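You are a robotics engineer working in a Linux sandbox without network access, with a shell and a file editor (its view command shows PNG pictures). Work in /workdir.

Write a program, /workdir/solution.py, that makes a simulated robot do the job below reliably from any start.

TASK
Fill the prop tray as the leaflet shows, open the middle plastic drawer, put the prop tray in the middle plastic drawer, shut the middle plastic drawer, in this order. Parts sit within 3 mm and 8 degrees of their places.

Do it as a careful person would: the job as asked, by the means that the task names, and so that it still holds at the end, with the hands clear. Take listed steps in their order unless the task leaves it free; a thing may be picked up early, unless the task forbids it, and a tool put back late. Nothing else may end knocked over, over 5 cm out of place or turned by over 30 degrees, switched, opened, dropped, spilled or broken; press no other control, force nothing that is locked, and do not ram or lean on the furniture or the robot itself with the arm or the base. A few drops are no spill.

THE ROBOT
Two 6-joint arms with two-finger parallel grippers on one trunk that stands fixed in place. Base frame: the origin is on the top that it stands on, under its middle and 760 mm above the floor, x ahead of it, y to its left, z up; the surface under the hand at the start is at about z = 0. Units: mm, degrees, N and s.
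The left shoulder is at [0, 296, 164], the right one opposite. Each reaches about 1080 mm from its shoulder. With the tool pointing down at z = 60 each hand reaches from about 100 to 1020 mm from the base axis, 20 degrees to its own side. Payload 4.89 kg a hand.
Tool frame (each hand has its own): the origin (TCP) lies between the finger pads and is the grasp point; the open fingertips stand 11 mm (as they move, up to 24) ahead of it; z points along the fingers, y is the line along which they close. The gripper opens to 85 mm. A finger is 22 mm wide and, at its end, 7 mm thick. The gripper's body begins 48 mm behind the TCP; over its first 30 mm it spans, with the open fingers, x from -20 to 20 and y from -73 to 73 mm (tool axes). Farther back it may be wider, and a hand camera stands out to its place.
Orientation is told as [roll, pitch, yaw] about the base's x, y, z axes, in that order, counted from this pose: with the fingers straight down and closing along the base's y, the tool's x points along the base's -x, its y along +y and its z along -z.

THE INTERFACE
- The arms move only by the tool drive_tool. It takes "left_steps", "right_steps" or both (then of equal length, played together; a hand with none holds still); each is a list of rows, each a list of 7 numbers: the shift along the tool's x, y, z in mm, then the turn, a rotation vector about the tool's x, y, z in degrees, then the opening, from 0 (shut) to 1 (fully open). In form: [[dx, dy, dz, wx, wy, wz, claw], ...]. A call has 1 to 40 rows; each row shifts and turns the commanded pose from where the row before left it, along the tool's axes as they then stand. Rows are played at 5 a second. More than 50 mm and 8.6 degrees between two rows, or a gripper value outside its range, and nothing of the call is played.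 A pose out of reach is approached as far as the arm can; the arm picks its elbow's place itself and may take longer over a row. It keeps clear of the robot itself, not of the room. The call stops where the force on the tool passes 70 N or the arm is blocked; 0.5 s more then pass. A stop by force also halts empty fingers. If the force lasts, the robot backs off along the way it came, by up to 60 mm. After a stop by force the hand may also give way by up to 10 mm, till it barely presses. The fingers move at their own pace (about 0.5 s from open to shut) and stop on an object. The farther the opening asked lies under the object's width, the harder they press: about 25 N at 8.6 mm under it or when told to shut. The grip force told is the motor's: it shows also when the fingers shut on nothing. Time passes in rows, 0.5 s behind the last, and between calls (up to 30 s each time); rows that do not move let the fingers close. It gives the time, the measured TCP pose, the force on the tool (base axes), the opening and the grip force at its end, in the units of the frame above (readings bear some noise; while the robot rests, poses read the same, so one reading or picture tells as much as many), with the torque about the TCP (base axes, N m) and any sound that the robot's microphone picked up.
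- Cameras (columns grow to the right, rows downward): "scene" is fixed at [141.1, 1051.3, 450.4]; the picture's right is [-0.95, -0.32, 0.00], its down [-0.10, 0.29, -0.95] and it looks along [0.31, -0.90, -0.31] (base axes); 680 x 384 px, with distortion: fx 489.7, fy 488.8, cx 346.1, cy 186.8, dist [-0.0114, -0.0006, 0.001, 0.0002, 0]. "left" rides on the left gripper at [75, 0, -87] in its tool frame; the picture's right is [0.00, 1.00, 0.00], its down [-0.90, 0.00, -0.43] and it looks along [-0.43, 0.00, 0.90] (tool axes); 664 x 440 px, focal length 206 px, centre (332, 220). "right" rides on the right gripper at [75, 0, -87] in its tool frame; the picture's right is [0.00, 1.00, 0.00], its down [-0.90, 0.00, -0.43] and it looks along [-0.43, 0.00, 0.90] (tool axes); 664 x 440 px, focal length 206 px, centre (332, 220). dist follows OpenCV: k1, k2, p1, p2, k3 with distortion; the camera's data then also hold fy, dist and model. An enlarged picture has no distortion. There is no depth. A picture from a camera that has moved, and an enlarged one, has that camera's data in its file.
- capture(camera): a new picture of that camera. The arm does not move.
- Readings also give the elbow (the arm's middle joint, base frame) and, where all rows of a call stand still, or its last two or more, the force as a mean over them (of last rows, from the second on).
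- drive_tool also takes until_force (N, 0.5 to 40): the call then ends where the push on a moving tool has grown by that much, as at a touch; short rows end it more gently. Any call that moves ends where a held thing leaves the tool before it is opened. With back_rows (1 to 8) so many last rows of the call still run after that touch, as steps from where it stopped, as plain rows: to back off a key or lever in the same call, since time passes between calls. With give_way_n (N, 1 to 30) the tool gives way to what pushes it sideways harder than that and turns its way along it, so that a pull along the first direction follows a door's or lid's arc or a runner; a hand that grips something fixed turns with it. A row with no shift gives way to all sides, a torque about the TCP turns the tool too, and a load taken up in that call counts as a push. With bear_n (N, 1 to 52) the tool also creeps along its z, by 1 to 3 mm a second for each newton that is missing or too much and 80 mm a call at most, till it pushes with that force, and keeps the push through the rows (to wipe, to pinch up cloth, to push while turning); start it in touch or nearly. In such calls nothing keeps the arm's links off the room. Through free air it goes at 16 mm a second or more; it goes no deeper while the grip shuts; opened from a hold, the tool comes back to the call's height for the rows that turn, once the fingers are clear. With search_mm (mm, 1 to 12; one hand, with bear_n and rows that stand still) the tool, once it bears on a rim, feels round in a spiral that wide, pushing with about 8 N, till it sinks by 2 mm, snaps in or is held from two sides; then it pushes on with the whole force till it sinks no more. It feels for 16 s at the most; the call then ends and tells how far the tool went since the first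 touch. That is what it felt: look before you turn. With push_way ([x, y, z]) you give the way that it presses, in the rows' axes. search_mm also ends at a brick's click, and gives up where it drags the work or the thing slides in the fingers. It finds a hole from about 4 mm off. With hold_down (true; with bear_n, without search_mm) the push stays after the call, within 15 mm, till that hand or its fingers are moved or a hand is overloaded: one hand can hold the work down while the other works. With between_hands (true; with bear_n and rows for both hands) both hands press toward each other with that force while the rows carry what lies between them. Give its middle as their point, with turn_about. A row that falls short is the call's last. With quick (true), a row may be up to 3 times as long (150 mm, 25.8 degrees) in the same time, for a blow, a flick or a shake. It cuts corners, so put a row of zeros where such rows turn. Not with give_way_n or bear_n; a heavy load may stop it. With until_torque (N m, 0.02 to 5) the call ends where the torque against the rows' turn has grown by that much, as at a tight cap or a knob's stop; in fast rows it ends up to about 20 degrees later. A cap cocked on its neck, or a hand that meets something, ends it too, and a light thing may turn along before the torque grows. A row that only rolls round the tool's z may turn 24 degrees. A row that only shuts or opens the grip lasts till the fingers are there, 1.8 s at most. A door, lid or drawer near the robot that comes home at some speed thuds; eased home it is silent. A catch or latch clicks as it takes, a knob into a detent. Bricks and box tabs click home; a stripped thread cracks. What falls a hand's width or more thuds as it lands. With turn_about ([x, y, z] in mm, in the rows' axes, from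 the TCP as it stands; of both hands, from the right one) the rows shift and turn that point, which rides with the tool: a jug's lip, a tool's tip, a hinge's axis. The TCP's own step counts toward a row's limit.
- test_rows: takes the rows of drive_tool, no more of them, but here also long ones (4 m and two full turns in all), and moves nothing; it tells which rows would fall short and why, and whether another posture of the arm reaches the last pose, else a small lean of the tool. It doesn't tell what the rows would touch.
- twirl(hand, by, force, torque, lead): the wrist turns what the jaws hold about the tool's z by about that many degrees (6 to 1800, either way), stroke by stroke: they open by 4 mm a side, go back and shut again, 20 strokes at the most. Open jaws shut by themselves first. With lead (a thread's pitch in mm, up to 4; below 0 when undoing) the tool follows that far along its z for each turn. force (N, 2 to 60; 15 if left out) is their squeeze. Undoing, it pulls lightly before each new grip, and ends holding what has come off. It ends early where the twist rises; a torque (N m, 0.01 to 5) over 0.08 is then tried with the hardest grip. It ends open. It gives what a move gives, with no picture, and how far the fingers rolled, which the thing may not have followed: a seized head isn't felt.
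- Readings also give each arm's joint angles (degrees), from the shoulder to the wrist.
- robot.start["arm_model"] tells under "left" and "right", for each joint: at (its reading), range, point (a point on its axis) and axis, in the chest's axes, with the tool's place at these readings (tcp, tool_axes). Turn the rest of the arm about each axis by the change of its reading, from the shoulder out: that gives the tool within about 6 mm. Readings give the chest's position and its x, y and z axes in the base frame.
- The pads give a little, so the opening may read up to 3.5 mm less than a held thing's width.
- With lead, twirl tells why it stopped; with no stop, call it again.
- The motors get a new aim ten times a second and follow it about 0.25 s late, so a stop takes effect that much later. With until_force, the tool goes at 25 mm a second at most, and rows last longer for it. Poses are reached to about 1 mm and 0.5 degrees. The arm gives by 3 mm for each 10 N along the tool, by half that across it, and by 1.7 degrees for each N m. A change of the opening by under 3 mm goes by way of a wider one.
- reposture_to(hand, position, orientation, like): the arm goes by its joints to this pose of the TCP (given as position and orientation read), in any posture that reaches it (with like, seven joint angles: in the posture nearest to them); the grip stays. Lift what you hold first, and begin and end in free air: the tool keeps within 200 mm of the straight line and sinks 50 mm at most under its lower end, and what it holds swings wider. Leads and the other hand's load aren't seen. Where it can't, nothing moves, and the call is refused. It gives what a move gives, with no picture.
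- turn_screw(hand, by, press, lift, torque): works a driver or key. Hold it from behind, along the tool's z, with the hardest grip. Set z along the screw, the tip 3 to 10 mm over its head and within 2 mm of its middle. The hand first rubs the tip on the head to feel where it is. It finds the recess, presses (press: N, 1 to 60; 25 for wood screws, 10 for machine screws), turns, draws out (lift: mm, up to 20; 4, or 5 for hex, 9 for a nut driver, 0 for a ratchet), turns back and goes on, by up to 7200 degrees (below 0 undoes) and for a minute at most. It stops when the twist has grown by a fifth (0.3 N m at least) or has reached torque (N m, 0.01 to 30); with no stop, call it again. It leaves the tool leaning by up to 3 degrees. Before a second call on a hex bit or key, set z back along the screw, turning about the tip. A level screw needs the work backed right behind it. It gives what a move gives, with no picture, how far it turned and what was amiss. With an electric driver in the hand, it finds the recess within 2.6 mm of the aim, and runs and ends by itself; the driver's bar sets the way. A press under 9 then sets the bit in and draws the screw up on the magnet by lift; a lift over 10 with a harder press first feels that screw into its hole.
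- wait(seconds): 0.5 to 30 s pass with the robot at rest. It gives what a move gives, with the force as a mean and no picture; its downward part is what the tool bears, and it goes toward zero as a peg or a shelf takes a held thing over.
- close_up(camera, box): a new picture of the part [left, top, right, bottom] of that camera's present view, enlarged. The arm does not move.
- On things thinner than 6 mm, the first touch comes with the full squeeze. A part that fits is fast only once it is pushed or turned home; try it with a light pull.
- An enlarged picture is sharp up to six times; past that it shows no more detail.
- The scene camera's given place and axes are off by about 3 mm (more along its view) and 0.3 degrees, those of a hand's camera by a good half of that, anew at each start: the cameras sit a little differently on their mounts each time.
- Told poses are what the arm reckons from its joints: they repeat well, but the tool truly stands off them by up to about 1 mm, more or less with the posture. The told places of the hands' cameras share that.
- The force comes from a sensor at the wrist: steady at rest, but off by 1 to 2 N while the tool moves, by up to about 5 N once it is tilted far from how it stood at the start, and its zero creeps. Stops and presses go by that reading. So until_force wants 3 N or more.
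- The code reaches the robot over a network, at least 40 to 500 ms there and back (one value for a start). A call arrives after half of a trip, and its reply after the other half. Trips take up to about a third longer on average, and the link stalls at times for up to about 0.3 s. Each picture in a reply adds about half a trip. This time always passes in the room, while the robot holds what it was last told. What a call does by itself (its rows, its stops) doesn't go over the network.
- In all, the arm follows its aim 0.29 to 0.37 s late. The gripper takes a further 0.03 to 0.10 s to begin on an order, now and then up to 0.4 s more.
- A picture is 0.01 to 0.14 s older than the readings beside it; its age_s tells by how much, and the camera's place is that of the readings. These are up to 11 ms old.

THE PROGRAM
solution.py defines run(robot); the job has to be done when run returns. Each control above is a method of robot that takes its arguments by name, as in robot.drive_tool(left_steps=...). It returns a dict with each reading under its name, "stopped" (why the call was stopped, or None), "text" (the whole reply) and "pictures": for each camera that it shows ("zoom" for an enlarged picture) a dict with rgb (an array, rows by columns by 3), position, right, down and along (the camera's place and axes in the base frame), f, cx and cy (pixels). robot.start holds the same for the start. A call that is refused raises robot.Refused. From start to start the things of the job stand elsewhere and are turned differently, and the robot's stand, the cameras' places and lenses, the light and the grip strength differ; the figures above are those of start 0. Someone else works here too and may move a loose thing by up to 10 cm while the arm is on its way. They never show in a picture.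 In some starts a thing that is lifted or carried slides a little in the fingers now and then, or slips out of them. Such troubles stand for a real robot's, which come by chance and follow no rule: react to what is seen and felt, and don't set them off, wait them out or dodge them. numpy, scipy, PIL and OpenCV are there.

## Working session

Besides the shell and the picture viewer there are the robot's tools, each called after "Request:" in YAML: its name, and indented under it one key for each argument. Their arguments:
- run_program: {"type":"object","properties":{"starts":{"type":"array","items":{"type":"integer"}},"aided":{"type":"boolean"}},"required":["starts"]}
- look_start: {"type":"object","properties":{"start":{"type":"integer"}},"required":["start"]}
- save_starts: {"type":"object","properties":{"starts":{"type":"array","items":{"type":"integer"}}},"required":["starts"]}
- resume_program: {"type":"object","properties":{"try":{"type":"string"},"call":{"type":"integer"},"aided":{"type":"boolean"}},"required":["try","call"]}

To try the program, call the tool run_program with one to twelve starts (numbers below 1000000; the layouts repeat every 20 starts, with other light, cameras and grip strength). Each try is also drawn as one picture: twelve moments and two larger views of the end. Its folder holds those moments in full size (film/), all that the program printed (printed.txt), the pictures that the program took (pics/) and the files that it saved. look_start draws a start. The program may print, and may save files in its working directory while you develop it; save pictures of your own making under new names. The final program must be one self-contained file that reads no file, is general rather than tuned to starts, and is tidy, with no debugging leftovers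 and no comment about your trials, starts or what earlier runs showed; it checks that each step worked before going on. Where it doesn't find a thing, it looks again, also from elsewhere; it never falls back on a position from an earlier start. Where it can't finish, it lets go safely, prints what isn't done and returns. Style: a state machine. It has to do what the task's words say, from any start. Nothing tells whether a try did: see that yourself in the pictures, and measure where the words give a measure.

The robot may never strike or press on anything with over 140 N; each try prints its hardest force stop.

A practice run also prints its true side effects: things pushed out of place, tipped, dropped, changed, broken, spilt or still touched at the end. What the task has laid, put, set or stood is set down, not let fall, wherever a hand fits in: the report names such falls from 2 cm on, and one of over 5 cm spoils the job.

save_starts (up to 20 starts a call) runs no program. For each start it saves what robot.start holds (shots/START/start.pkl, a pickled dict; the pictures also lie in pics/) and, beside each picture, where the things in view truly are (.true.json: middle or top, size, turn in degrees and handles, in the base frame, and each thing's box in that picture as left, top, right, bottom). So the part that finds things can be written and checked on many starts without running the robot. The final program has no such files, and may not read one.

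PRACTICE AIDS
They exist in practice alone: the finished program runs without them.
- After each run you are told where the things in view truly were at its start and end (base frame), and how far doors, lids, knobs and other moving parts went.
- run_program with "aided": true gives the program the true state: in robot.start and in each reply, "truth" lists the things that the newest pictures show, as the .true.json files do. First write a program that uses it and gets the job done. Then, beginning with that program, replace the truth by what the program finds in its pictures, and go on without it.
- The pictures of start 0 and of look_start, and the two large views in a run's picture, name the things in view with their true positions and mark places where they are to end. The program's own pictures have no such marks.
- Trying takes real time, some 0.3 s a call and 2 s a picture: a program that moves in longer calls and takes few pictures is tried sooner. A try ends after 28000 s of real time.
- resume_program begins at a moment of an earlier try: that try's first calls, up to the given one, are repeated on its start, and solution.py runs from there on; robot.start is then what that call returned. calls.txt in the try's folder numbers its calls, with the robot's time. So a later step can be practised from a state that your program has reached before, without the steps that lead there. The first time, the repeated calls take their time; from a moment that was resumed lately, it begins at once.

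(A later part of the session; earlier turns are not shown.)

Request:
run_program:
  starts: [2000,2001,2002,2003,2004,2005,2006,2007,2008,2009]
  aided: false

```text
start 2000: the program ran to its end; ended at 681 s after 300 calls; force stops 0; side effects: none; picture: runs/057_start2000/film.png
truly, at the start (base frame, mm): prop tray middle [292.0, 22.0, 28.0], turned 170.0 degrees; long divider middle [484.0, 82.0, 22.0], turned -101.0 degrees; long divider middle [528.0, 73.0, 22.0], turned -101.0 degrees; short divider middle [573.0, 64.0, 22.0], turned -101.0 degrees; toy carrot middle [343.0, -284.0, 20.0], turned -3.0 degrees; toy eggplant middle [344.0, -191.0, 16.0], turned 114.0 degrees; toy pepper middle [609.0, -140.0, 22.0], turned -140.0 degrees; toy lemon middle [268.0, -372.0, 25.0], turned -7.0 degrees; flat wooden bar middle [591.0, -305.0, 8.0], turned -85.0 degrees; coffee pod middle [404.0, -492.0, 22.0], turned 163.0 degrees; toy carrot middle [283.0, 416.0, 20.0], turned -27.0 degrees; toy eggplant middle [247.0, 270.0, 16.0], turned 145.0 degrees; toy lemon middle [358.0, 247.0, 25.0], turned 162.0 degrees; coffee pod middle [423.0, 375.0, 22.0], turned -47.0 degrees; middle plastic drawer middle [729.0, -578.0, 136.0], slid to 0.0 (shut 0.0, open 210.0); middle plastic drawer inside top [708.0, -535.0, 122.0], turned -154.0 degrees
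truly, at the end (base frame, mm): prop tray middle [708.0, -535.0, 150.0], turned -154.0 degrees; long divider middle [733.0, -491.0, 136.0], turned 26.0 degrees; long divider middle [758.0, -543.0, 136.0], turned 26.0 degrees; short divider middle [638.0, -537.0, 136.0], turned 26.0 degrees; toy carrot middle [721.0, -465.0, 146.0], turned -154.0 degrees; toy eggplant middle [745.0, -517.0, 142.0], turned -153.0 degrees; toy pepper middle [770.0, -569.0, 149.0], turned -154.0 degrees; toy lemon middle [268.0, -372.0, 25.0], turned -7.0 degrees; flat wooden bar middle [650.0, -562.0, 134.0], turned 26.0 degrees; coffee pod middle [404.0, -492.0, 22.0], turned 163.0 degrees; toy carrot middle [283.0, 416.0, 20.0], turned -27.0 degrees; toy eggplant middle [247.0, 270.0, 16.0], turned 145.0 degrees; toy lemon middle [626.0, -512.0, 152.0], turned -154.0 degrees; coffee pod middle [676.0, -615.0, 149.0], turned 175.0 degrees; middle plastic drawer middle [730.0, -579.0, 136.0], slid to -0.0 (shut 0.0, open 210.0); marker cap middle [453.0, -313.0, 10.0], turned -124.0 degrees
truly, parts that move: middle plastic drawer slides from 0 (shut) to 210 (open) mm: 0 at the start, 0 to 203.8 on the way, -0 at the end
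The job is done.

start 2001: the program ran to its end; ended at 588 s after 298 calls; force stops 0; side effects: none; picture: runs/057_start2001/film.png
truly, at the start (base frame, mm): prop tray middle [268.0, -95.0, 28.0], turned -82.0 degrees; long divider middle [429.0, -43.0, 22.0], turned -89.0 degrees; long divider middle [474.0, -42.0, 22.0], turned -89.0 degrees; short divider middle [519.0, -42.0, 22.0], turned -89.0 degrees; toy carrot middle [269.0, -419.0, 20.0], turned -13.0 degrees; toy eggplant middle [318.0, -262.0, 16.0], turned 171.0 degrees; toy pepper middle [569.0, -395.0, 22.0], turned -123.0 degrees; toy lemon middle [253.0, -513.0, 25.0], turned 116.0 degrees; flat wooden bar middle [545.0, -282.0, 8.0], turned -92.0 degrees; coffee pod middle [473.0, -625.0, 22.0], turned 22.0 degrees; toy carrot middle [399.0, 117.0, 20.0], turned -159.0 degrees; toy eggplant middle [397.0, 241.0, 16.0], turned -52.0 degrees; toy lemon middle [293.0, 241.0, 25.0], turned 95.0 degrees; coffee pod middle [283.0, 84.0, 22.0], turned -30.0 degrees; middle plastic drawer middle [732.0, -601.0, 136.0], slid to 0.0 (shut 0.0, open 210.0); middle plastic drawer inside top [694.0, -573.0, 122.0], turned -126.0 degrees
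truly, at the end (base frame, mm): prop tray middle [694.0, -573.0, 150.0], turned -126.0 degrees; long divider middle [695.0, -524.0, 136.0], turned -127.0 degrees; long divider middle [741.0, -557.0, 136.0], turned -126.0 degrees; short divider middle [633.0, -608.0, 136.0], turned -126.0 degrees; toy carrot middle [269.0, -419.0, 20.0], turned -13.0 degrees; toy eggplant middle [717.0, -541.0, 142.0], turned -125.0 degrees; toy pepper middle [765.0, -576.0, 149.0], turned -126.0 degrees; toy lemon middle [253.0, -513.0, 25.0], turned 116.0 degrees; flat wooden bar middle [656.0, -626.0, 134.0], turned -126.0 degrees; coffee pod middle [473.0, -625.0, 22.0], turned 22.0 degrees; toy carrot middle [672.0, -507.0, 146.0], turned -126.0 degrees; toy eggplant middle [397.0, 241.0, 16.0], turned -52.0 degrees; toy lemon middle [611.0, -592.0, 152.0], turned 54.0 degrees; coffee pod middle [702.0, -659.0, 149.0], turned -170.0 degrees; middle plastic drawer middle [733.0, -602.0, 136.0], slid to -0.0 (shut 0.0, open 210.0); marker cap middle [404.0, -413.0, 10.0], turned -124.0 degrees
truly, parts that move: middle plastic drawer slides from 0 (shut) to 210 (open) mm: 0 at the start, 0 to 204.1 on the way, -0 at the end; top plastic drawer slides from 0 (shut) to 210 (open) mm: 0.1 at the start, 0.1 to 0.1 on the way, 0.1 at the end
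The job is done.

start 2002: the program ran to its end; ended at 609 s after 297 calls; force stops 0; side effects: none; picture: runs/057_start2002/film.png
truly, at the start (base frame, mm): prop tray middle [187.0, 19.0, 28.0], turned -80.0 degrees; long divider middle [368.0, 54.0, 22.0], turned -75.0 degrees; long divider middle [412.0, 65.0, 22.0], turned -75.0 degrees; short divider middle [455.0, 77.0, 22.0], turned -75.0 degrees; toy carrot middle [256.0, -271.0, 20.0], turned -48.0 degrees; toy eggplant middle [210.0, -177.0, 16.0], turned -4.0 degrees; toy pepper middle [532.0, -287.0, 22.0], turned -82.0 degrees; toy lemon middle [346.0, -481.0, 25.0], turned -105.0 degrees; flat wooden bar middle [563.0, 71.0, 8.0], turned -108.0 degrees; coffee pod middle [252.0, -418.0, 22.0], turned 70.0 degrees; toy carrot middle [294.0, 235.0, 20.0], turned -105.0 degrees; toy eggplant middle [160.0, 238.0, 16.0], turned -45.0 degrees; toy lemon middle [240.0, 417.0, 25.0], turned 20.0 degrees; coffee pod middle [405.0, 297.0, 22.0], turned -125.0 degrees; middle plastic drawer middle [674.0, -430.0, 136.0], slid to 0.0 (shut 0.0, open 210.0); middle plastic drawer inside top [639.0, -398.0, 122.0], turned -131.0 degrees
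truly, at the end (base frame, mm): prop tray middle [638.0, -398.0, 150.0], turned -131.0 degrees; long divider middle [644.0, -349.0, 136.0], turned -132.0 degrees; long divider middle [687.0, -386.0, 136.0], turned -131.0 degrees; short divider middle [575.0, -427.0, 136.0], turned -131.0 degrees; toy carrot middle [256.0, -271.0, 20.0], turned -48.0 degrees; toy eggplant middle [666.0, -367.0, 142.0], turned -132.0 degrees; toy pepper middle [709.0, -406.0, 149.0], turned -131.0 degrees; toy lemon middle [553.0, -409.0, 152.0], turned 49.0 degrees; flat wooden bar middle [596.0, -446.0, 134.0], turned -132.0 degrees; coffee pod middle [252.0, -418.0, 22.0], turned 70.0 degrees; toy carrot middle [624.0, -329.0, 146.0], turned -131.0 degrees; toy eggplant middle [160.0, 238.0, 16.0], turned -45.0 degrees; toy lemon middle [240.0, 417.0, 25.0], turned 20.0 degrees; coffee pod middle [638.0, -484.0, 149.0], turned 135.0 degrees; middle plastic drawer middle [676.0, -431.0, 136.0], slid to -0.0 (shut 0.0, open 210.0); middle plastic drawer inside top [640.0, -400.0, 122.0], turned -131.0 degrees
truly, parts that move: middle plastic drawer slides from 0 (shut) to 210 (open) mm: 0 at the start, 0 to 203.6 on the way, -0 at the end; top plastic drawer slides from 0 (shut) to 210 (open) mm: 0 at the start, 0 to 0.2 on the way, 0.2 at the end
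The job is done.

start 2003: the program ran to its end; ended at 646 s after 283 calls; force stops 0; side effects: none; picture: runs/057_start2003/film.png
truly, at the start (base frame, mm): prop tray middle [290.0, -40.0, 28.0], turned -172.0 degrees; long divider middle [476.0, 4.0, 22.0], turned -92.0 degrees; long divider middle [521.0, 3.0, 22.0], turned -92.0 degrees; short divider middle [566.0, 1.0, 22.0], turned -92.0 degrees; toy carrot middle [287.0, -344.0, 20.0], turned -53.0 degrees; toy eggplant middle [254.0, -237.0, 16.0], turned -161.0 degrees; toy pepper middle [346.0, -478.0, 22.0], turned 112.0 degrees; toy lemon middle [485.0, -510.0, 25.0], turned 107.0 degrees; flat wooden bar middle [390.0, -192.0, 8.0], turned 115.0 degrees; coffee pod middle [609.0, -222.0, 22.0], turned 42.0 degrees; toy carrot middle [443.0, 194.0, 20.0], turned 25.0 degrees; toy eggplant middle [312.0, 186.0, 16.0], turned -134.0 degrees; toy lemon middle [385.0, 394.0, 25.0], turned -149.0 degrees; coffee pod middle [436.0, 283.0, 22.0], turned 87.0 degrees; middle plastic drawer middle [765.0, -529.0, 136.0], slid to 0.0 (shut 0.0, open 210.0); middle plastic drawer inside top [725.0, -503.0, 122.0], turned -123.0 degrees
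truly, at the end (base frame, mm): prop tray middle [725.0, -503.0, 150.0], turned -123.0 degrees; long divider middle [723.0, -454.0, 136.0], turned -123.0 degrees; long divider middle [771.0, -484.0, 136.0], turned -123.0 degrees; short divider middle [666.0, -541.0, 136.0], turned -123.0 degrees; toy carrot middle [287.0, -344.0, 20.0], turned -53.0 degrees; toy eggplant middle [254.0, -237.0, 16.0], turned -161.0 degrees; toy pepper middle [795.0, -500.0, 149.0], turned -122.0 degrees; toy lemon middle [485.0, -510.0, 25.0], turned 107.0 degrees; flat wooden bar middle [690.0, -557.0, 134.0], turned -123.0 degrees; coffee pod middle [609.0, -222.0, 22.0], turned 42.0 degrees; toy carrot middle [698.0, -437.0, 146.0], turned -123.0 degrees; toy eggplant middle [746.0, -470.0, 142.0], turned -121.0 degrees; toy lemon middle [643.0, -527.0, 152.0], turned -123.0 degrees; coffee pod middle [738.0, -588.0, 149.0], turned -17.0 degrees; middle plastic drawer middle [766.0, -530.0, 136.0], slid to -0.0 (shut 0.0, open 210.0); middle plastic drawer inside top [726.0, -505.0, 122.0], turned -123.0 degrees
truly, parts that move: middle plastic drawer slides from 0 (shut) to 210 (open) mm: 0 at the start, 0 to 203 on the way, -0 at the end; top plastic drawer slides from 0 (shut) to 210 (open) mm: 0.2 at the start, 0.2 to 0.2 on the way, 0.2 at the end
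PLACE: stopped in row 4 (left hand): the held thing left the tool
The job is done.

start 2004: the program ran to its end; ended at 638 s after 310 calls; force stops 0; side effects: none; picture: runs/057_start2004/film.png
truly, at the start (base frame, mm): prop tray middle [251.0, -42.0, 28.0], turned 49.0 degrees; long divider middle [490.0, 76.0, 22.0], turned -89.0 degrees; long divider middle [535.0, 77.0, 22.0], turned -89.0 degrees; short divider middle [580.0, 77.0, 22.0], turned -89.0 degrees; toy carrot middle [342.0, -403.0, 20.0], turned 13.0 degrees; toy eggplant middle [354.0, -282.0, 16.0], turned -104.0 degrees; toy pepper middle [681.0, -215.0, 22.0], turned -8.0 degrees; toy lemon middle [464.0, -501.0, 25.0], turned 91.0 degrees; flat wooden bar middle [709.0, -39.0, 8.0], turned 177.0 degrees; coffee pod middle [520.0, -402.0, 22.0], turned 60.0 degrees; toy carrot middle [265.0, 459.0, 20.0], turned -73.0 degrees; toy eggplant middle [402.0, 378.0, 16.0], turned 54.0 degrees; toy lemon middle [390.0, 194.0, 25.0], turned -87.0 degrees; coffee pod middle [533.0, 248.0, 22.0], turned -126.0 degrees; middle plastic drawer middle [804.0, -499.0, 136.0], slid to 0.0 (shut 0.0, open 210.0); top plastic drawer middle [804.0, -499.0, 216.0], slid to 0.0 (shut 0.0, open 210.0)
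truly, at the end (base frame, mm): prop tray middle [766.0, -474.0, 150.0], turned -125.0 degrees; long divider middle [765.0, -424.0, 136.0], turned 55.0 degrees; long divider middle [812.0, -456.0, 136.0], turned 56.0 degrees; short divider middle [705.0, -510.0, 136.0], turned 55.0 degrees; toy carrot middle [742.0, -407.0, 146.0], turned -124.0 degrees; toy eggplant middle [788.0, -439.0, 142.0], turned -125.0 degrees; toy pepper middle [836.0, -473.0, 149.0], turned -124.0 degrees; toy lemon middle [464.0, -501.0, 25.0], turned 91.0 degrees; flat wooden bar middle [729.0, -526.0, 134.0], turned -125.0 degrees; coffee pod middle [520.0, -402.0, 22.0], turned 60.0 degrees; toy carrot middle [265.0, 459.0, 20.0], turned -73.0 degrees; toy eggplant middle [402.0, 378.0, 16.0], turned 54.0 degrees; toy lemon middle [682.0, -494.0, 152.0], turned 55.0 degrees; coffee pod middle [777.0, -559.0, 149.0], turned 126.0 degrees; middle plastic drawer middle [806.0, -500.0, 136.0], slid to 0.0 (shut 0.0, open 210.0); middle plastic drawer inside top [766.0, -473.0, 122.0], turned -124.0 degrees
truly, parts that move: middle plastic drawer slides from 0 (shut) to 210 (open) mm: 0 at the start, 0 to 203.4 on the way, 0 at the end; top plastic drawer slides from 0 (shut) to 210 (open) mm: 0 at the start, 0 to 0 on the way, 0 at the end
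PICK: the coffee pod is not where it was
The job is done.

start 2005: the program ran to its end; ended at 645 s after 307 calls; force stops 0; side effects: none; picture: runs/057_start2005/film.png
truly, at the start (base frame, mm): prop tray middle [277.0, -7.0, 28.0], turned -132.0 degrees; long divider middle [458.0, 51.0, 22.0], turned -86.0 degrees; long divider middle [503.0, 54.0, 22.0], turned -86.0 degrees; short divider middle [548.0, 57.0, 22.0], turned -86.0 degrees; toy carrot middle [320.0, -376.0, 20.0], turned -4.0 degrees; toy eggplant middle [253.0, -190.0, 16.0], turned -16.0 degrees; toy pepper middle [584.0, -316.0, 22.0], turned -93.0 degrees; toy lemon middle [444.0, -429.0, 25.0], turned -179.0 degrees; flat wooden bar middle [581.0, -182.0, 8.0], turned -86.0 degrees; coffee pod middle [372.0, -261.0, 22.0], turned 126.0 degrees; toy carrot middle [361.0, 299.0, 20.0], turned 104.0 degrees; toy eggplant middle [468.0, 225.0, 16.0], turned 57.0 degrees; toy lemon middle [400.0, 493.0, 25.0], turned -75.0 degrees; coffee pod middle [247.0, 382.0, 22.0], turned -36.0 degrees; middle plastic drawer middle [748.0, -438.0, 136.0], slid to 0.0 (shut 0.0, open 210.0); middle plastic drawer inside top [711.0, -407.0, 122.0], turned -129.0 degrees
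truly, at the end (base frame, mm): prop tray middle [709.0, -407.0, 150.0], turned -129.0 degrees; long divider middle [712.0, -358.0, 136.0], turned -130.0 degrees; long divider middle [756.0, -394.0, 136.0], turned -130.0 degrees; short divider middle [645.0, -439.0, 136.0], turned -130.0 degrees; toy carrot middle [320.0, -376.0, 20.0], turned -4.0 degrees; toy eggplant middle [734.0, -377.0, 142.0], turned -129.0 degrees; toy pepper middle [780.0, -412.0, 149.0], turned -130.0 degrees; toy lemon middle [624.0, -421.0, 152.0], turned -130.0 degrees; flat wooden bar middle [668.0, -457.0, 134.0], turned -130.0 degrees; coffee pod middle [712.0, -493.0, 149.0], turned 117.0 degrees; toy carrot middle [692.0, -338.0, 146.0], turned -129.0 degrees; toy eggplant middle [468.0, 225.0, 16.0], turned 57.0 degrees; toy lemon middle [400.0, 493.0, 25.0], turned -75.0 degrees; coffee pod middle [247.0, 382.0, 22.0], turned -36.0 degrees; middle plastic drawer middle [748.0, -438.0, 136.0], slid to -0.0 (shut 0.0, open 210.0); middle plastic drawer inside top [711.0, -408.0, 122.0], turned -129.0 degrees
truly, parts that move: middle plastic drawer slides from 0 (shut) to 210 (open) mm: 0 at the start, 0 to 203 on the way, -0 at the end
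PICK: the long divider has slipped out
The job is done.

start 2006: the program ran to its end; ended at 748 s after 376 calls; force stops 0; side effects: none; picture: runs/057_start2006/film.png
truly, at the start (base frame, mm): prop tray middle [251.0, 74.0, 28.0], turned -57.0 degrees; long divider middle [454.0, 66.0, 22.0], turned -75.0 degrees; long divider middle [498.0, 77.0, 22.0], turned -75.0 degrees; short divider middle [541.0, 89.0, 22.0], turned -75.0 degrees; toy eggplant middle [353.0, -167.0, 16.0], turned -57.0 degrees; toy pepper middle [579.0, -305.0, 22.0], turned -106.0 degrees; toy lemon middle [375.0, -400.0, 25.0], turned 46.0 degrees; flat wooden bar middle [643.0, -147.0, 8.0], turned -76.0 degrees; coffee pod middle [575.0, -134.0, 22.0], turned -2.0 degrees; toy carrot middle [241.0, 316.0, 20.0], turned -75.0 degrees; toy eggplant middle [448.0, 324.0, 16.0], turned -94.0 degrees; toy lemon middle [329.0, 294.0, 25.0], turned -102.0 degrees; coffee pod middle [303.0, 447.0, 22.0], turned 101.0 degrees; middle plastic drawer middle [807.0, -458.0, 136.0], slid to 0.0 (shut 0.0, open 210.0); middle plastic drawer inside top [788.0, -414.0, 122.0], turned -157.0 degrees; top plastic drawer middle [807.0, -458.0, 216.0], slid to 0.0 (shut 0.0, open 210.0)
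truly, at the end (base frame, mm): prop tray middle [787.0, -413.0, 150.0], turned -157.0 degrees; long divider middle [813.0, -371.0, 136.0], turned -156.0 degrees; long divider middle [836.0, -423.0, 136.0], turned -156.0 degrees; toy carrot middle [248.0, -282.0, 20.0], turned 98.0 degrees; toy eggplant middle [824.0, -396.0, 142.0], turned -156.0 degrees; toy pepper middle [846.0, -450.0, 149.0], turned -157.0 degrees; toy lemon middle [375.0, -400.0, 25.0], turned 46.0 degrees; flat wooden bar middle [728.0, -438.0, 134.0], turned -157.0 degrees; coffee pod middle [751.0, -491.0, 149.0], turned -110.0 degrees; toy carrot middle [803.0, -343.0, 146.0], turned -157.0 degrees; toy eggplant middle [448.0, 324.0, 16.0], turned -94.0 degrees; toy lemon middle [705.0, -386.0, 152.0], turned 23.0 degrees; coffee pod middle [303.0, 447.0, 22.0], turned 101.0 degrees; middle plastic drawer middle [807.0, -458.0, 136.0], slid to -0.0 (shut 0.0, open 210.0); marker cap middle [454.0, -313.0, 10.0], turned -124.0 degrees; prop leaflet middle [650.0, 415.0, 133.0], turned -85.0 degrees
truly, parts that move: middle plastic drawer slides from 0 (shut) to 210 (open) mm: 0 at the start, 0 to 203.4 on the way, -0 at the end; top plastic drawer slides from 0 (shut) to 210 (open) mm: 0 at the start, 0 to 0 on the way, 0 at the end
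STOW: stopped in row 13 (right hand): the held thing left the tool
STOW: stopped in row 12 (right hand): the held thing left the tool
The job is done.

start 2007: the program ran to its end; ended at 641 s after 289 calls; force stops 0; side effects: none; picture: runs/057_start2007/film.png
truly, at the start (base frame, mm): prop tray middle [313.0, 56.0, 28.0], turned 16.0 degrees; long divider middle [480.0, 65.0, 22.0], turned -90.0 degrees; long divider middle [525.0, 65.0, 22.0], turned -90.0 degrees; short divider middle [570.0, 65.0, 22.0], turned -90.0 degrees; toy carrot middle [330.0, -389.0, 20.0], turned -48.0 degrees; toy eggplant middle [249.0, -205.0, 16.0], turned 171.0 degrees; toy pepper middle [603.0, -158.0, 22.0], turned 144.0 degrees; toy lemon middle [321.0, -528.0, 25.0], turned 107.0 degrees; flat wooden bar middle [658.0, 125.0, 8.0], turned 45.0 degrees; coffee pod middle [497.0, -488.0, 22.0], turned 30.0 degrees; toy carrot middle [413.0, 462.0, 20.0], turned -176.0 degrees; toy eggplant middle [305.0, 203.0, 16.0], turned 1.0 degrees; toy lemon middle [297.0, 401.0, 25.0], turned -75.0 degrees; coffee pod middle [483.0, 391.0, 22.0], turned -165.0 degrees; middle plastic drawer middle [810.0, -465.0, 136.0], slid to 0.0 (shut 0.0, open 210.0); middle plastic drawer inside top [792.0, -421.0, 122.0], turned -157.0 degrees
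truly, at the end (base frame, mm): prop tray middle [791.0, -419.0, 150.0], turned -157.0 degrees; long divider middle [817.0, -377.0, 136.0], turned 24.0 degrees; long divider middle [840.0, -430.0, 136.0], turned 23.0 degrees; short divider middle [721.0, -419.0, 136.0], turned 23.0 degrees; toy carrot middle [806.0, -351.0, 146.0], turned -157.0 degrees; toy eggplant middle [249.0, -205.0, 16.0], turned 171.0 degrees; toy pepper middle [851.0, -456.0, 149.0], turned -156.0 degrees; toy lemon middle [321.0, -528.0, 25.0], turned 107.0 degrees; flat wooden bar middle [733.0, -445.0, 134.0], turned -157.0 degrees; coffee pod middle [497.0, -488.0, 22.0], turned 30.0 degrees; toy carrot middle [413.0, 462.0, 20.0], turned -176.0 degrees; toy eggplant middle [829.0, -405.0, 142.0], turned -156.0 degrees; toy lemon middle [711.0, -392.0, 152.0], turned 24.0 degrees; coffee pod middle [754.0, -498.0, 149.0], turned -3.0 degrees; middle plastic drawer middle [811.0, -465.0, 136.0], slid to -0.0 (shut 0.0, open 210.0); middle plastic drawer inside top [792.0, -421.0, 122.0], turned -157.0 degrees
truly, parts that move: middle plastic drawer slides from 0 (shut) to 210 (open) mm: 0 at the start, 0 to 202.8 on the way, -0 at the end
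PICK: the lemon is not where it was
The job is done.

start 2008: the program ran to its end; ended at 705 s after 309 calls; force stops 0; side effects: screwdriver small was pushed out of place; picture: runs/057_start2008/film.png
truly, at the start (base frame, mm): prop tray middle [300.0, 5.0, 28.0], turned -114.0 degrees; long divider middle [473.0, 50.0, 22.0], turned -91.0 degrees; long divider middle [518.0, 49.0, 22.0], turned -91.0 degrees; short divider middle [563.0, 48.0, 22.0], turned -91.0 degrees; toy carrot middle [381.0, -276.0, 20.0], turned -20.0 degrees; toy eggplant middle [259.0, -252.0, 16.0], turned 91.0 degrees; toy pepper middle [631.0, -277.0, 22.0], turned -107.0 degrees; toy lemon middle [249.0, -355.0, 25.0], turned 139.0 degrees; flat wooden bar middle [587.0, -166.0, 8.0], turned -14.0 degrees; coffee pod middle [458.0, -413.0, 22.0], turned 67.0 degrees; toy carrot middle [420.0, 297.0, 20.0], turned 179.0 degrees; toy eggplant middle [390.0, 201.0, 16.0], turned -162.0 degrees; toy lemon middle [445.0, 411.0, 25.0], turned 14.0 degrees; coffee pod middle [317.0, 340.0, 22.0], turned -112.0 degrees; middle plastic drawer middle [747.0, -453.0, 136.0], slid to 0.0 (shut 0.0, open 210.0); middle plastic drawer inside top [724.0, -411.0, 122.0], turned -151.0 degrees
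truly, at the end (base frame, mm): prop tray middle [724.0, -410.0, 150.0], turned -151.0 degrees; long divider middle [746.0, -365.0, 136.0], turned -151.0 degrees; long divider middle [773.0, -415.0, 136.0], turned -151.0 degrees; short divider middle [655.0, -415.0, 136.0], turned -151.0 degrees; toy carrot middle [730.0, -340.0, 146.0], turned -152.0 degrees; toy eggplant middle [259.0, -252.0, 16.0], turned 91.0 degrees; toy pepper middle [788.0, -441.0, 149.0], turned -152.0 degrees; toy lemon middle [249.0, -355.0, 25.0], turned 139.0 degrees; flat wooden bar middle [667.0, -440.0, 134.0], turned 29.0 degrees; coffee pod middle [696.0, -491.0, 149.0], turned 20.0 degrees; toy carrot middle [420.0, 297.0, 20.0], turned 179.0 degrees; toy eggplant middle [760.0, -390.0, 142.0], turned -149.0 degrees; toy lemon middle [640.0, -390.0, 152.0], turned 29.0 degrees; coffee pod middle [317.0, 340.0, 22.0], turned -112.0 degrees; middle plastic drawer middle [747.0, -454.0, 136.0], slid to -0.0 (shut 0.0, open 210.0); middle plastic drawer inside top [724.0, -412.0, 122.0], turned -151.0 degrees
truly, parts that move: middle plastic drawer slides from 0 (shut) to 210 (open) mm: 0 at the start, 0 to 202.2 on the way, -0 at the end
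PLACE: stopped in row 10 (left hand): the held thing left the tool
The job is done.

start 2009: the program ran to its end; ended at 637 s after 276 calls; force stops 0; side effects: none; picture: runs/057_start2009/film.png
truly, at the start (base frame, mm): prop tray middle [288.0, -20.0, 28.0], turned -20.0 degrees; long divider middle [460.0, 32.0, 22.0], turned -92.0 degrees; long divider middle [505.0, 31.0, 22.0], turned -92.0 degrees; short divider middle [550.0, 30.0, 22.0], turned -92.0 degrees; toy carrot middle [368.0, -301.0, 20.0], turned -104.0 degrees; toy eggplant middle [256.0, -417.0, 16.0], turned -71.0 degrees; toy pepper middle [539.0, -465.0, 22.0], turned 90.0 degrees; toy lemon middle [405.0, -497.0, 25.0], turned -129.0 degrees; flat wooden bar middle [628.0, -182.0, 8.0], turned 42.0 degrees; coffee pod middle [678.0, -267.0, 22.0], turned 176.0 degrees; toy carrot middle [525.0, 209.0, 20.0], turned 15.0 degrees; toy eggplant middle [268.0, 212.0, 16.0], turned 86.0 degrees; toy lemon middle [489.0, 342.0, 25.0], turned -142.0 degrees; coffee pod middle [352.0, 146.0, 22.0], turned -105.0 degrees; middle plastic drawer middle [803.0, -537.0, 136.0], slid to 0.0 (shut 0.0, open 210.0); middle plastic drawer inside top [771.0, -501.0, 122.0], turned -139.0 degrees
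truly, at the end (base frame, mm): prop tray middle [771.0, -502.0, 150.0], turned -139.0 degrees; long divider middle [784.0, -453.0, 136.0], turned -139.0 degrees; long divider middle [822.0, -497.0, 136.0], turned -139.0 degrees; short divider middle [705.0, -522.0, 136.0], turned -139.0 degrees; toy carrot middle [368.0, -301.0, 20.0], turned -104.0 degrees; toy eggplant middle [256.0, -417.0, 16.0], turned -71.0 degrees; toy pepper middle [840.0, -518.0, 149.0], turned -139.0 degrees; toy lemon middle [405.0, -497.0, 25.0], turned -129.0 degrees; flat wooden bar middle [723.0, -543.0, 134.0], turned 40.0 degrees; coffee pod middle [678.0, -267.0, 22.0], turned 176.0 degrees; toy carrot middle [766.0, -431.0, 146.0], turned -139.0 degrees; toy eggplant middle [802.0, -475.0, 142.0], turned -139.0 degrees; toy lemon middle [686.0, -501.0, 152.0], turned 41.0 degrees; coffee pod middle [761.0, -587.0, 149.0], turned -159.0 degrees; middle plastic drawer middle [804.0, -539.0, 136.0], slid to -0.0 (shut 0.0, open 210.0); middle plastic drawer inside top [773.0, -503.0, 122.0], turned -139.0 degrees
truly, parts that move: middle plastic drawer slides from 0 (shut) to 210 (open) mm: 0 at the start, 0 to 204.6 on the way, -0 at the end
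The job is done.
```

```bash
cd /workdir && cat > /tmp/chk57.sh <<'EOF'
python3 chk.py "2000 708 -535 -154; L 733 -491 26; L 758 -543 26; S 638 -537 26; C 721 -465 -154; E 745 -517 -153; P 770 -569 -154; B 650 -562 26; M 626 -512 -154; O 676 -615 0" \
"2001 694 -573 -126; L 695 -524 -127; L 741 -557 -126; S 633 -608 -126; E 717 -541 -125; P 765 -576 -126; B 656 -626 -126; C 672 -507 -126; M 611 -592 54; O 702 -659 0" \
"2002 638 -398 -131; L 644 -349 -132; L 687 -386 -131; S 575 -427 -131; E 666 -367 -132; P 709 -406 -131; M 553 -409 49; B 596 -446 -132; C 624 -329 -131; O 638 -484 0" \
"2003 725 -503 -123; L 723 -454 -123; L 771 -484 -123; S 666 -541 -123; P 795 -500 -122; B 690 -557 -123; C 698 -437 -123; E 746 -470 -121; M 643 -527 -123; O 738 -588 0" \
"2004 766 -474 -125; L 765 -424 55; L 812 -456 56; S 705 -510 55; C 742 -407 -124; E 788 -439 -125; P 836 -473 -124; B 729 -526 -125; M 682 -494 55; O 777 -559 0" \
"2005 709 -407 -129; L 712 -358 -130; L 756 -394 -130; S 645 -439 -130; E 734 -377 -129; P 780 -412 -130; M 624 -421 -130; B 668 -457 -130; O 712 -493 0; C 692 -338 -129" \
"2006 787 -413 -157; L 813 -371 -156; L 836 -423 -156; E 824 -396 -156; P 846 -450 -157; B 728 -438 -157; O 751 -491 0; C 803 -343 -157; M 705 -386 23" \
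"2007 791 -419 -157; L 817 -377 24; L 840 -430 23; S 721 -419 23; C 806 -351 -157; P 851 -456 -156; B 733 -445 -157; E 829 -405 -156; M 711 -392 24; O 754 -498 0" \
"2008 724 -410 -151; L 746 -365 -151; L 773 -415 -151; S 655 -415 -151; C 730 -340 -152; P 788 -441 -152; B 667 -440 29; O 696 -491 0; E 760 -390 -149; M 640 -390 29" \
"2009 771 -502 -139; L 784 -453 -139; L 822 -497 -139; S 705 -522 -139; P 840 -518 -139; B 723 -543 40; C 766 -431 -139; E 802 -475 -139; M 686 -501 41; O 761 -587 0"
EOF
cat chk.py; bash /tmp/chk57.sh; ls runs/057_start2008 runs/057_start2008/film; cat runs/057_start2008/printed.txt
```

```text
# chk.py "trayx trayy yaw; L x y yaw; L ..; S ..; C ..; E ..; P ..; M(lemon) ..; B ..; O(pod) .."
import sys,numpy as np
P={'L':[(-41,28.8),(-41,-28.8)],'S':[(64,-28.8)],'E':[(-41,0)],'P':[(-41,57.6)],'C':[(-41,-57.6)],'B':[(64,0)],'O':[(64,57.6)],'M':[(64,-57.6)]}
PER={'L':180,'S':180,'B':180,'M':180,'O':1}
for line in sys.argv[1:]:
    it=[s.split() for s in line.split(';')]; name=it[0][0]; x,y,a=map(float,it[0][1:]); r=np.radians(a); R=np.array([[np.cos(r),np.sin(r)],[-np.sin(r),np.cos(r)]]); o=[]
    for k,px,py,pa in it[1:]:
        p=R@(float(px)-x,float(py)-y); per=PER.get(k,360)
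        o.append((k,min(np.hypot(*(p-q)) for q in P[k]),(float(pa)-a+per/2)%per-per/2))
    print(name,len(o),'max %.1f mm %.0f deg |'%(max(v[1] for v in o),max(abs(v[2]) for v in o)),*['%s%.1f'%v[:2] for v in o])
2000 9 max 1.4 mm 1 deg | L0.8 L0.5 S0.2 C1.4 E0.2 P0.2 B1.2 M1.1 O0.3
2001 9 max 2.3 mm 1 deg | L1.1 L0.5 S0.2 E1.6 P2.3 B1.3 C1.1 M1.6 O1.0
2002 9 max 2.6 mm 1 deg | L1.2 L0.4 S0.8 E1.1 P1.3 M0.7 B0.3 C2.6 O1.5
2003 9 max 2.1 mm 2 deg | L1.1 L0.6 S0.0 P0.6 B0.4 C1.1 E1.9 M2.1 O0.5
2004 9 max 2.1 mm 1 deg | L0.9 L1.4 S0.7 C0.5 E2.1 P0.8 B0.5 M0.6 O0.7
2005 9 max 2.2 mm 1 deg | L1.1 L1.4 S1.4 E2.0 P0.8 M0.5 B0.8 O1.5 C2.2
2006 8 max 1.2 mm 1 deg | L0.7 L0.5 E1.2 P1.2 B0.1 O0.4 C1.2 M1.2
2007 9 max 2.0 mm 1 deg | L0.7 L0.5 S1.5 C1.1 P0.2 B1.3 E2.0 M1.7 O1.1
2008 9 max 2.0 mm 2 deg | L0.1 L0.9 S1.3 C2.0 P0.5 B1.5 O0.4 E0.2 M0.7
2009 9 max 2.0 mm 1 deg | L1.0 L1.2 S1.2 P0.6 B1.0 C2.0 E0.1 M1.2 O0.7
runs/057_start2008:
calls.txt
film
film.png
pics
printed.txt
solution.py

runs/057_start2008/film:
00_0s.png
01_29s.png
02_70s.png
03_92s.png
04_119s.png
05_148s.png
06_221s.png
07_282s.png
08_353s.png
09_439s.png
10_608s.png
11_705s.png
PLACE: stopped in row 10 (left hand): the held thing left the tool
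The job is done.
```

```bash
cd /workdir; wc src/*.py
```

```text
    92    271   2103 src/00_head.py
   120   1000   6455 src/10_shapes.py
   224   1497  11926 src/20_vision.py
   215   1479  11672 src/25_find.py
   199   1337   9997 src/30_arm.py
   109    685   6145 src/40_rig.py
   111    678   5682 src/45_scene.py
  1039   6342  56467 src/50_job.py
  2109  13289 110447 total
```

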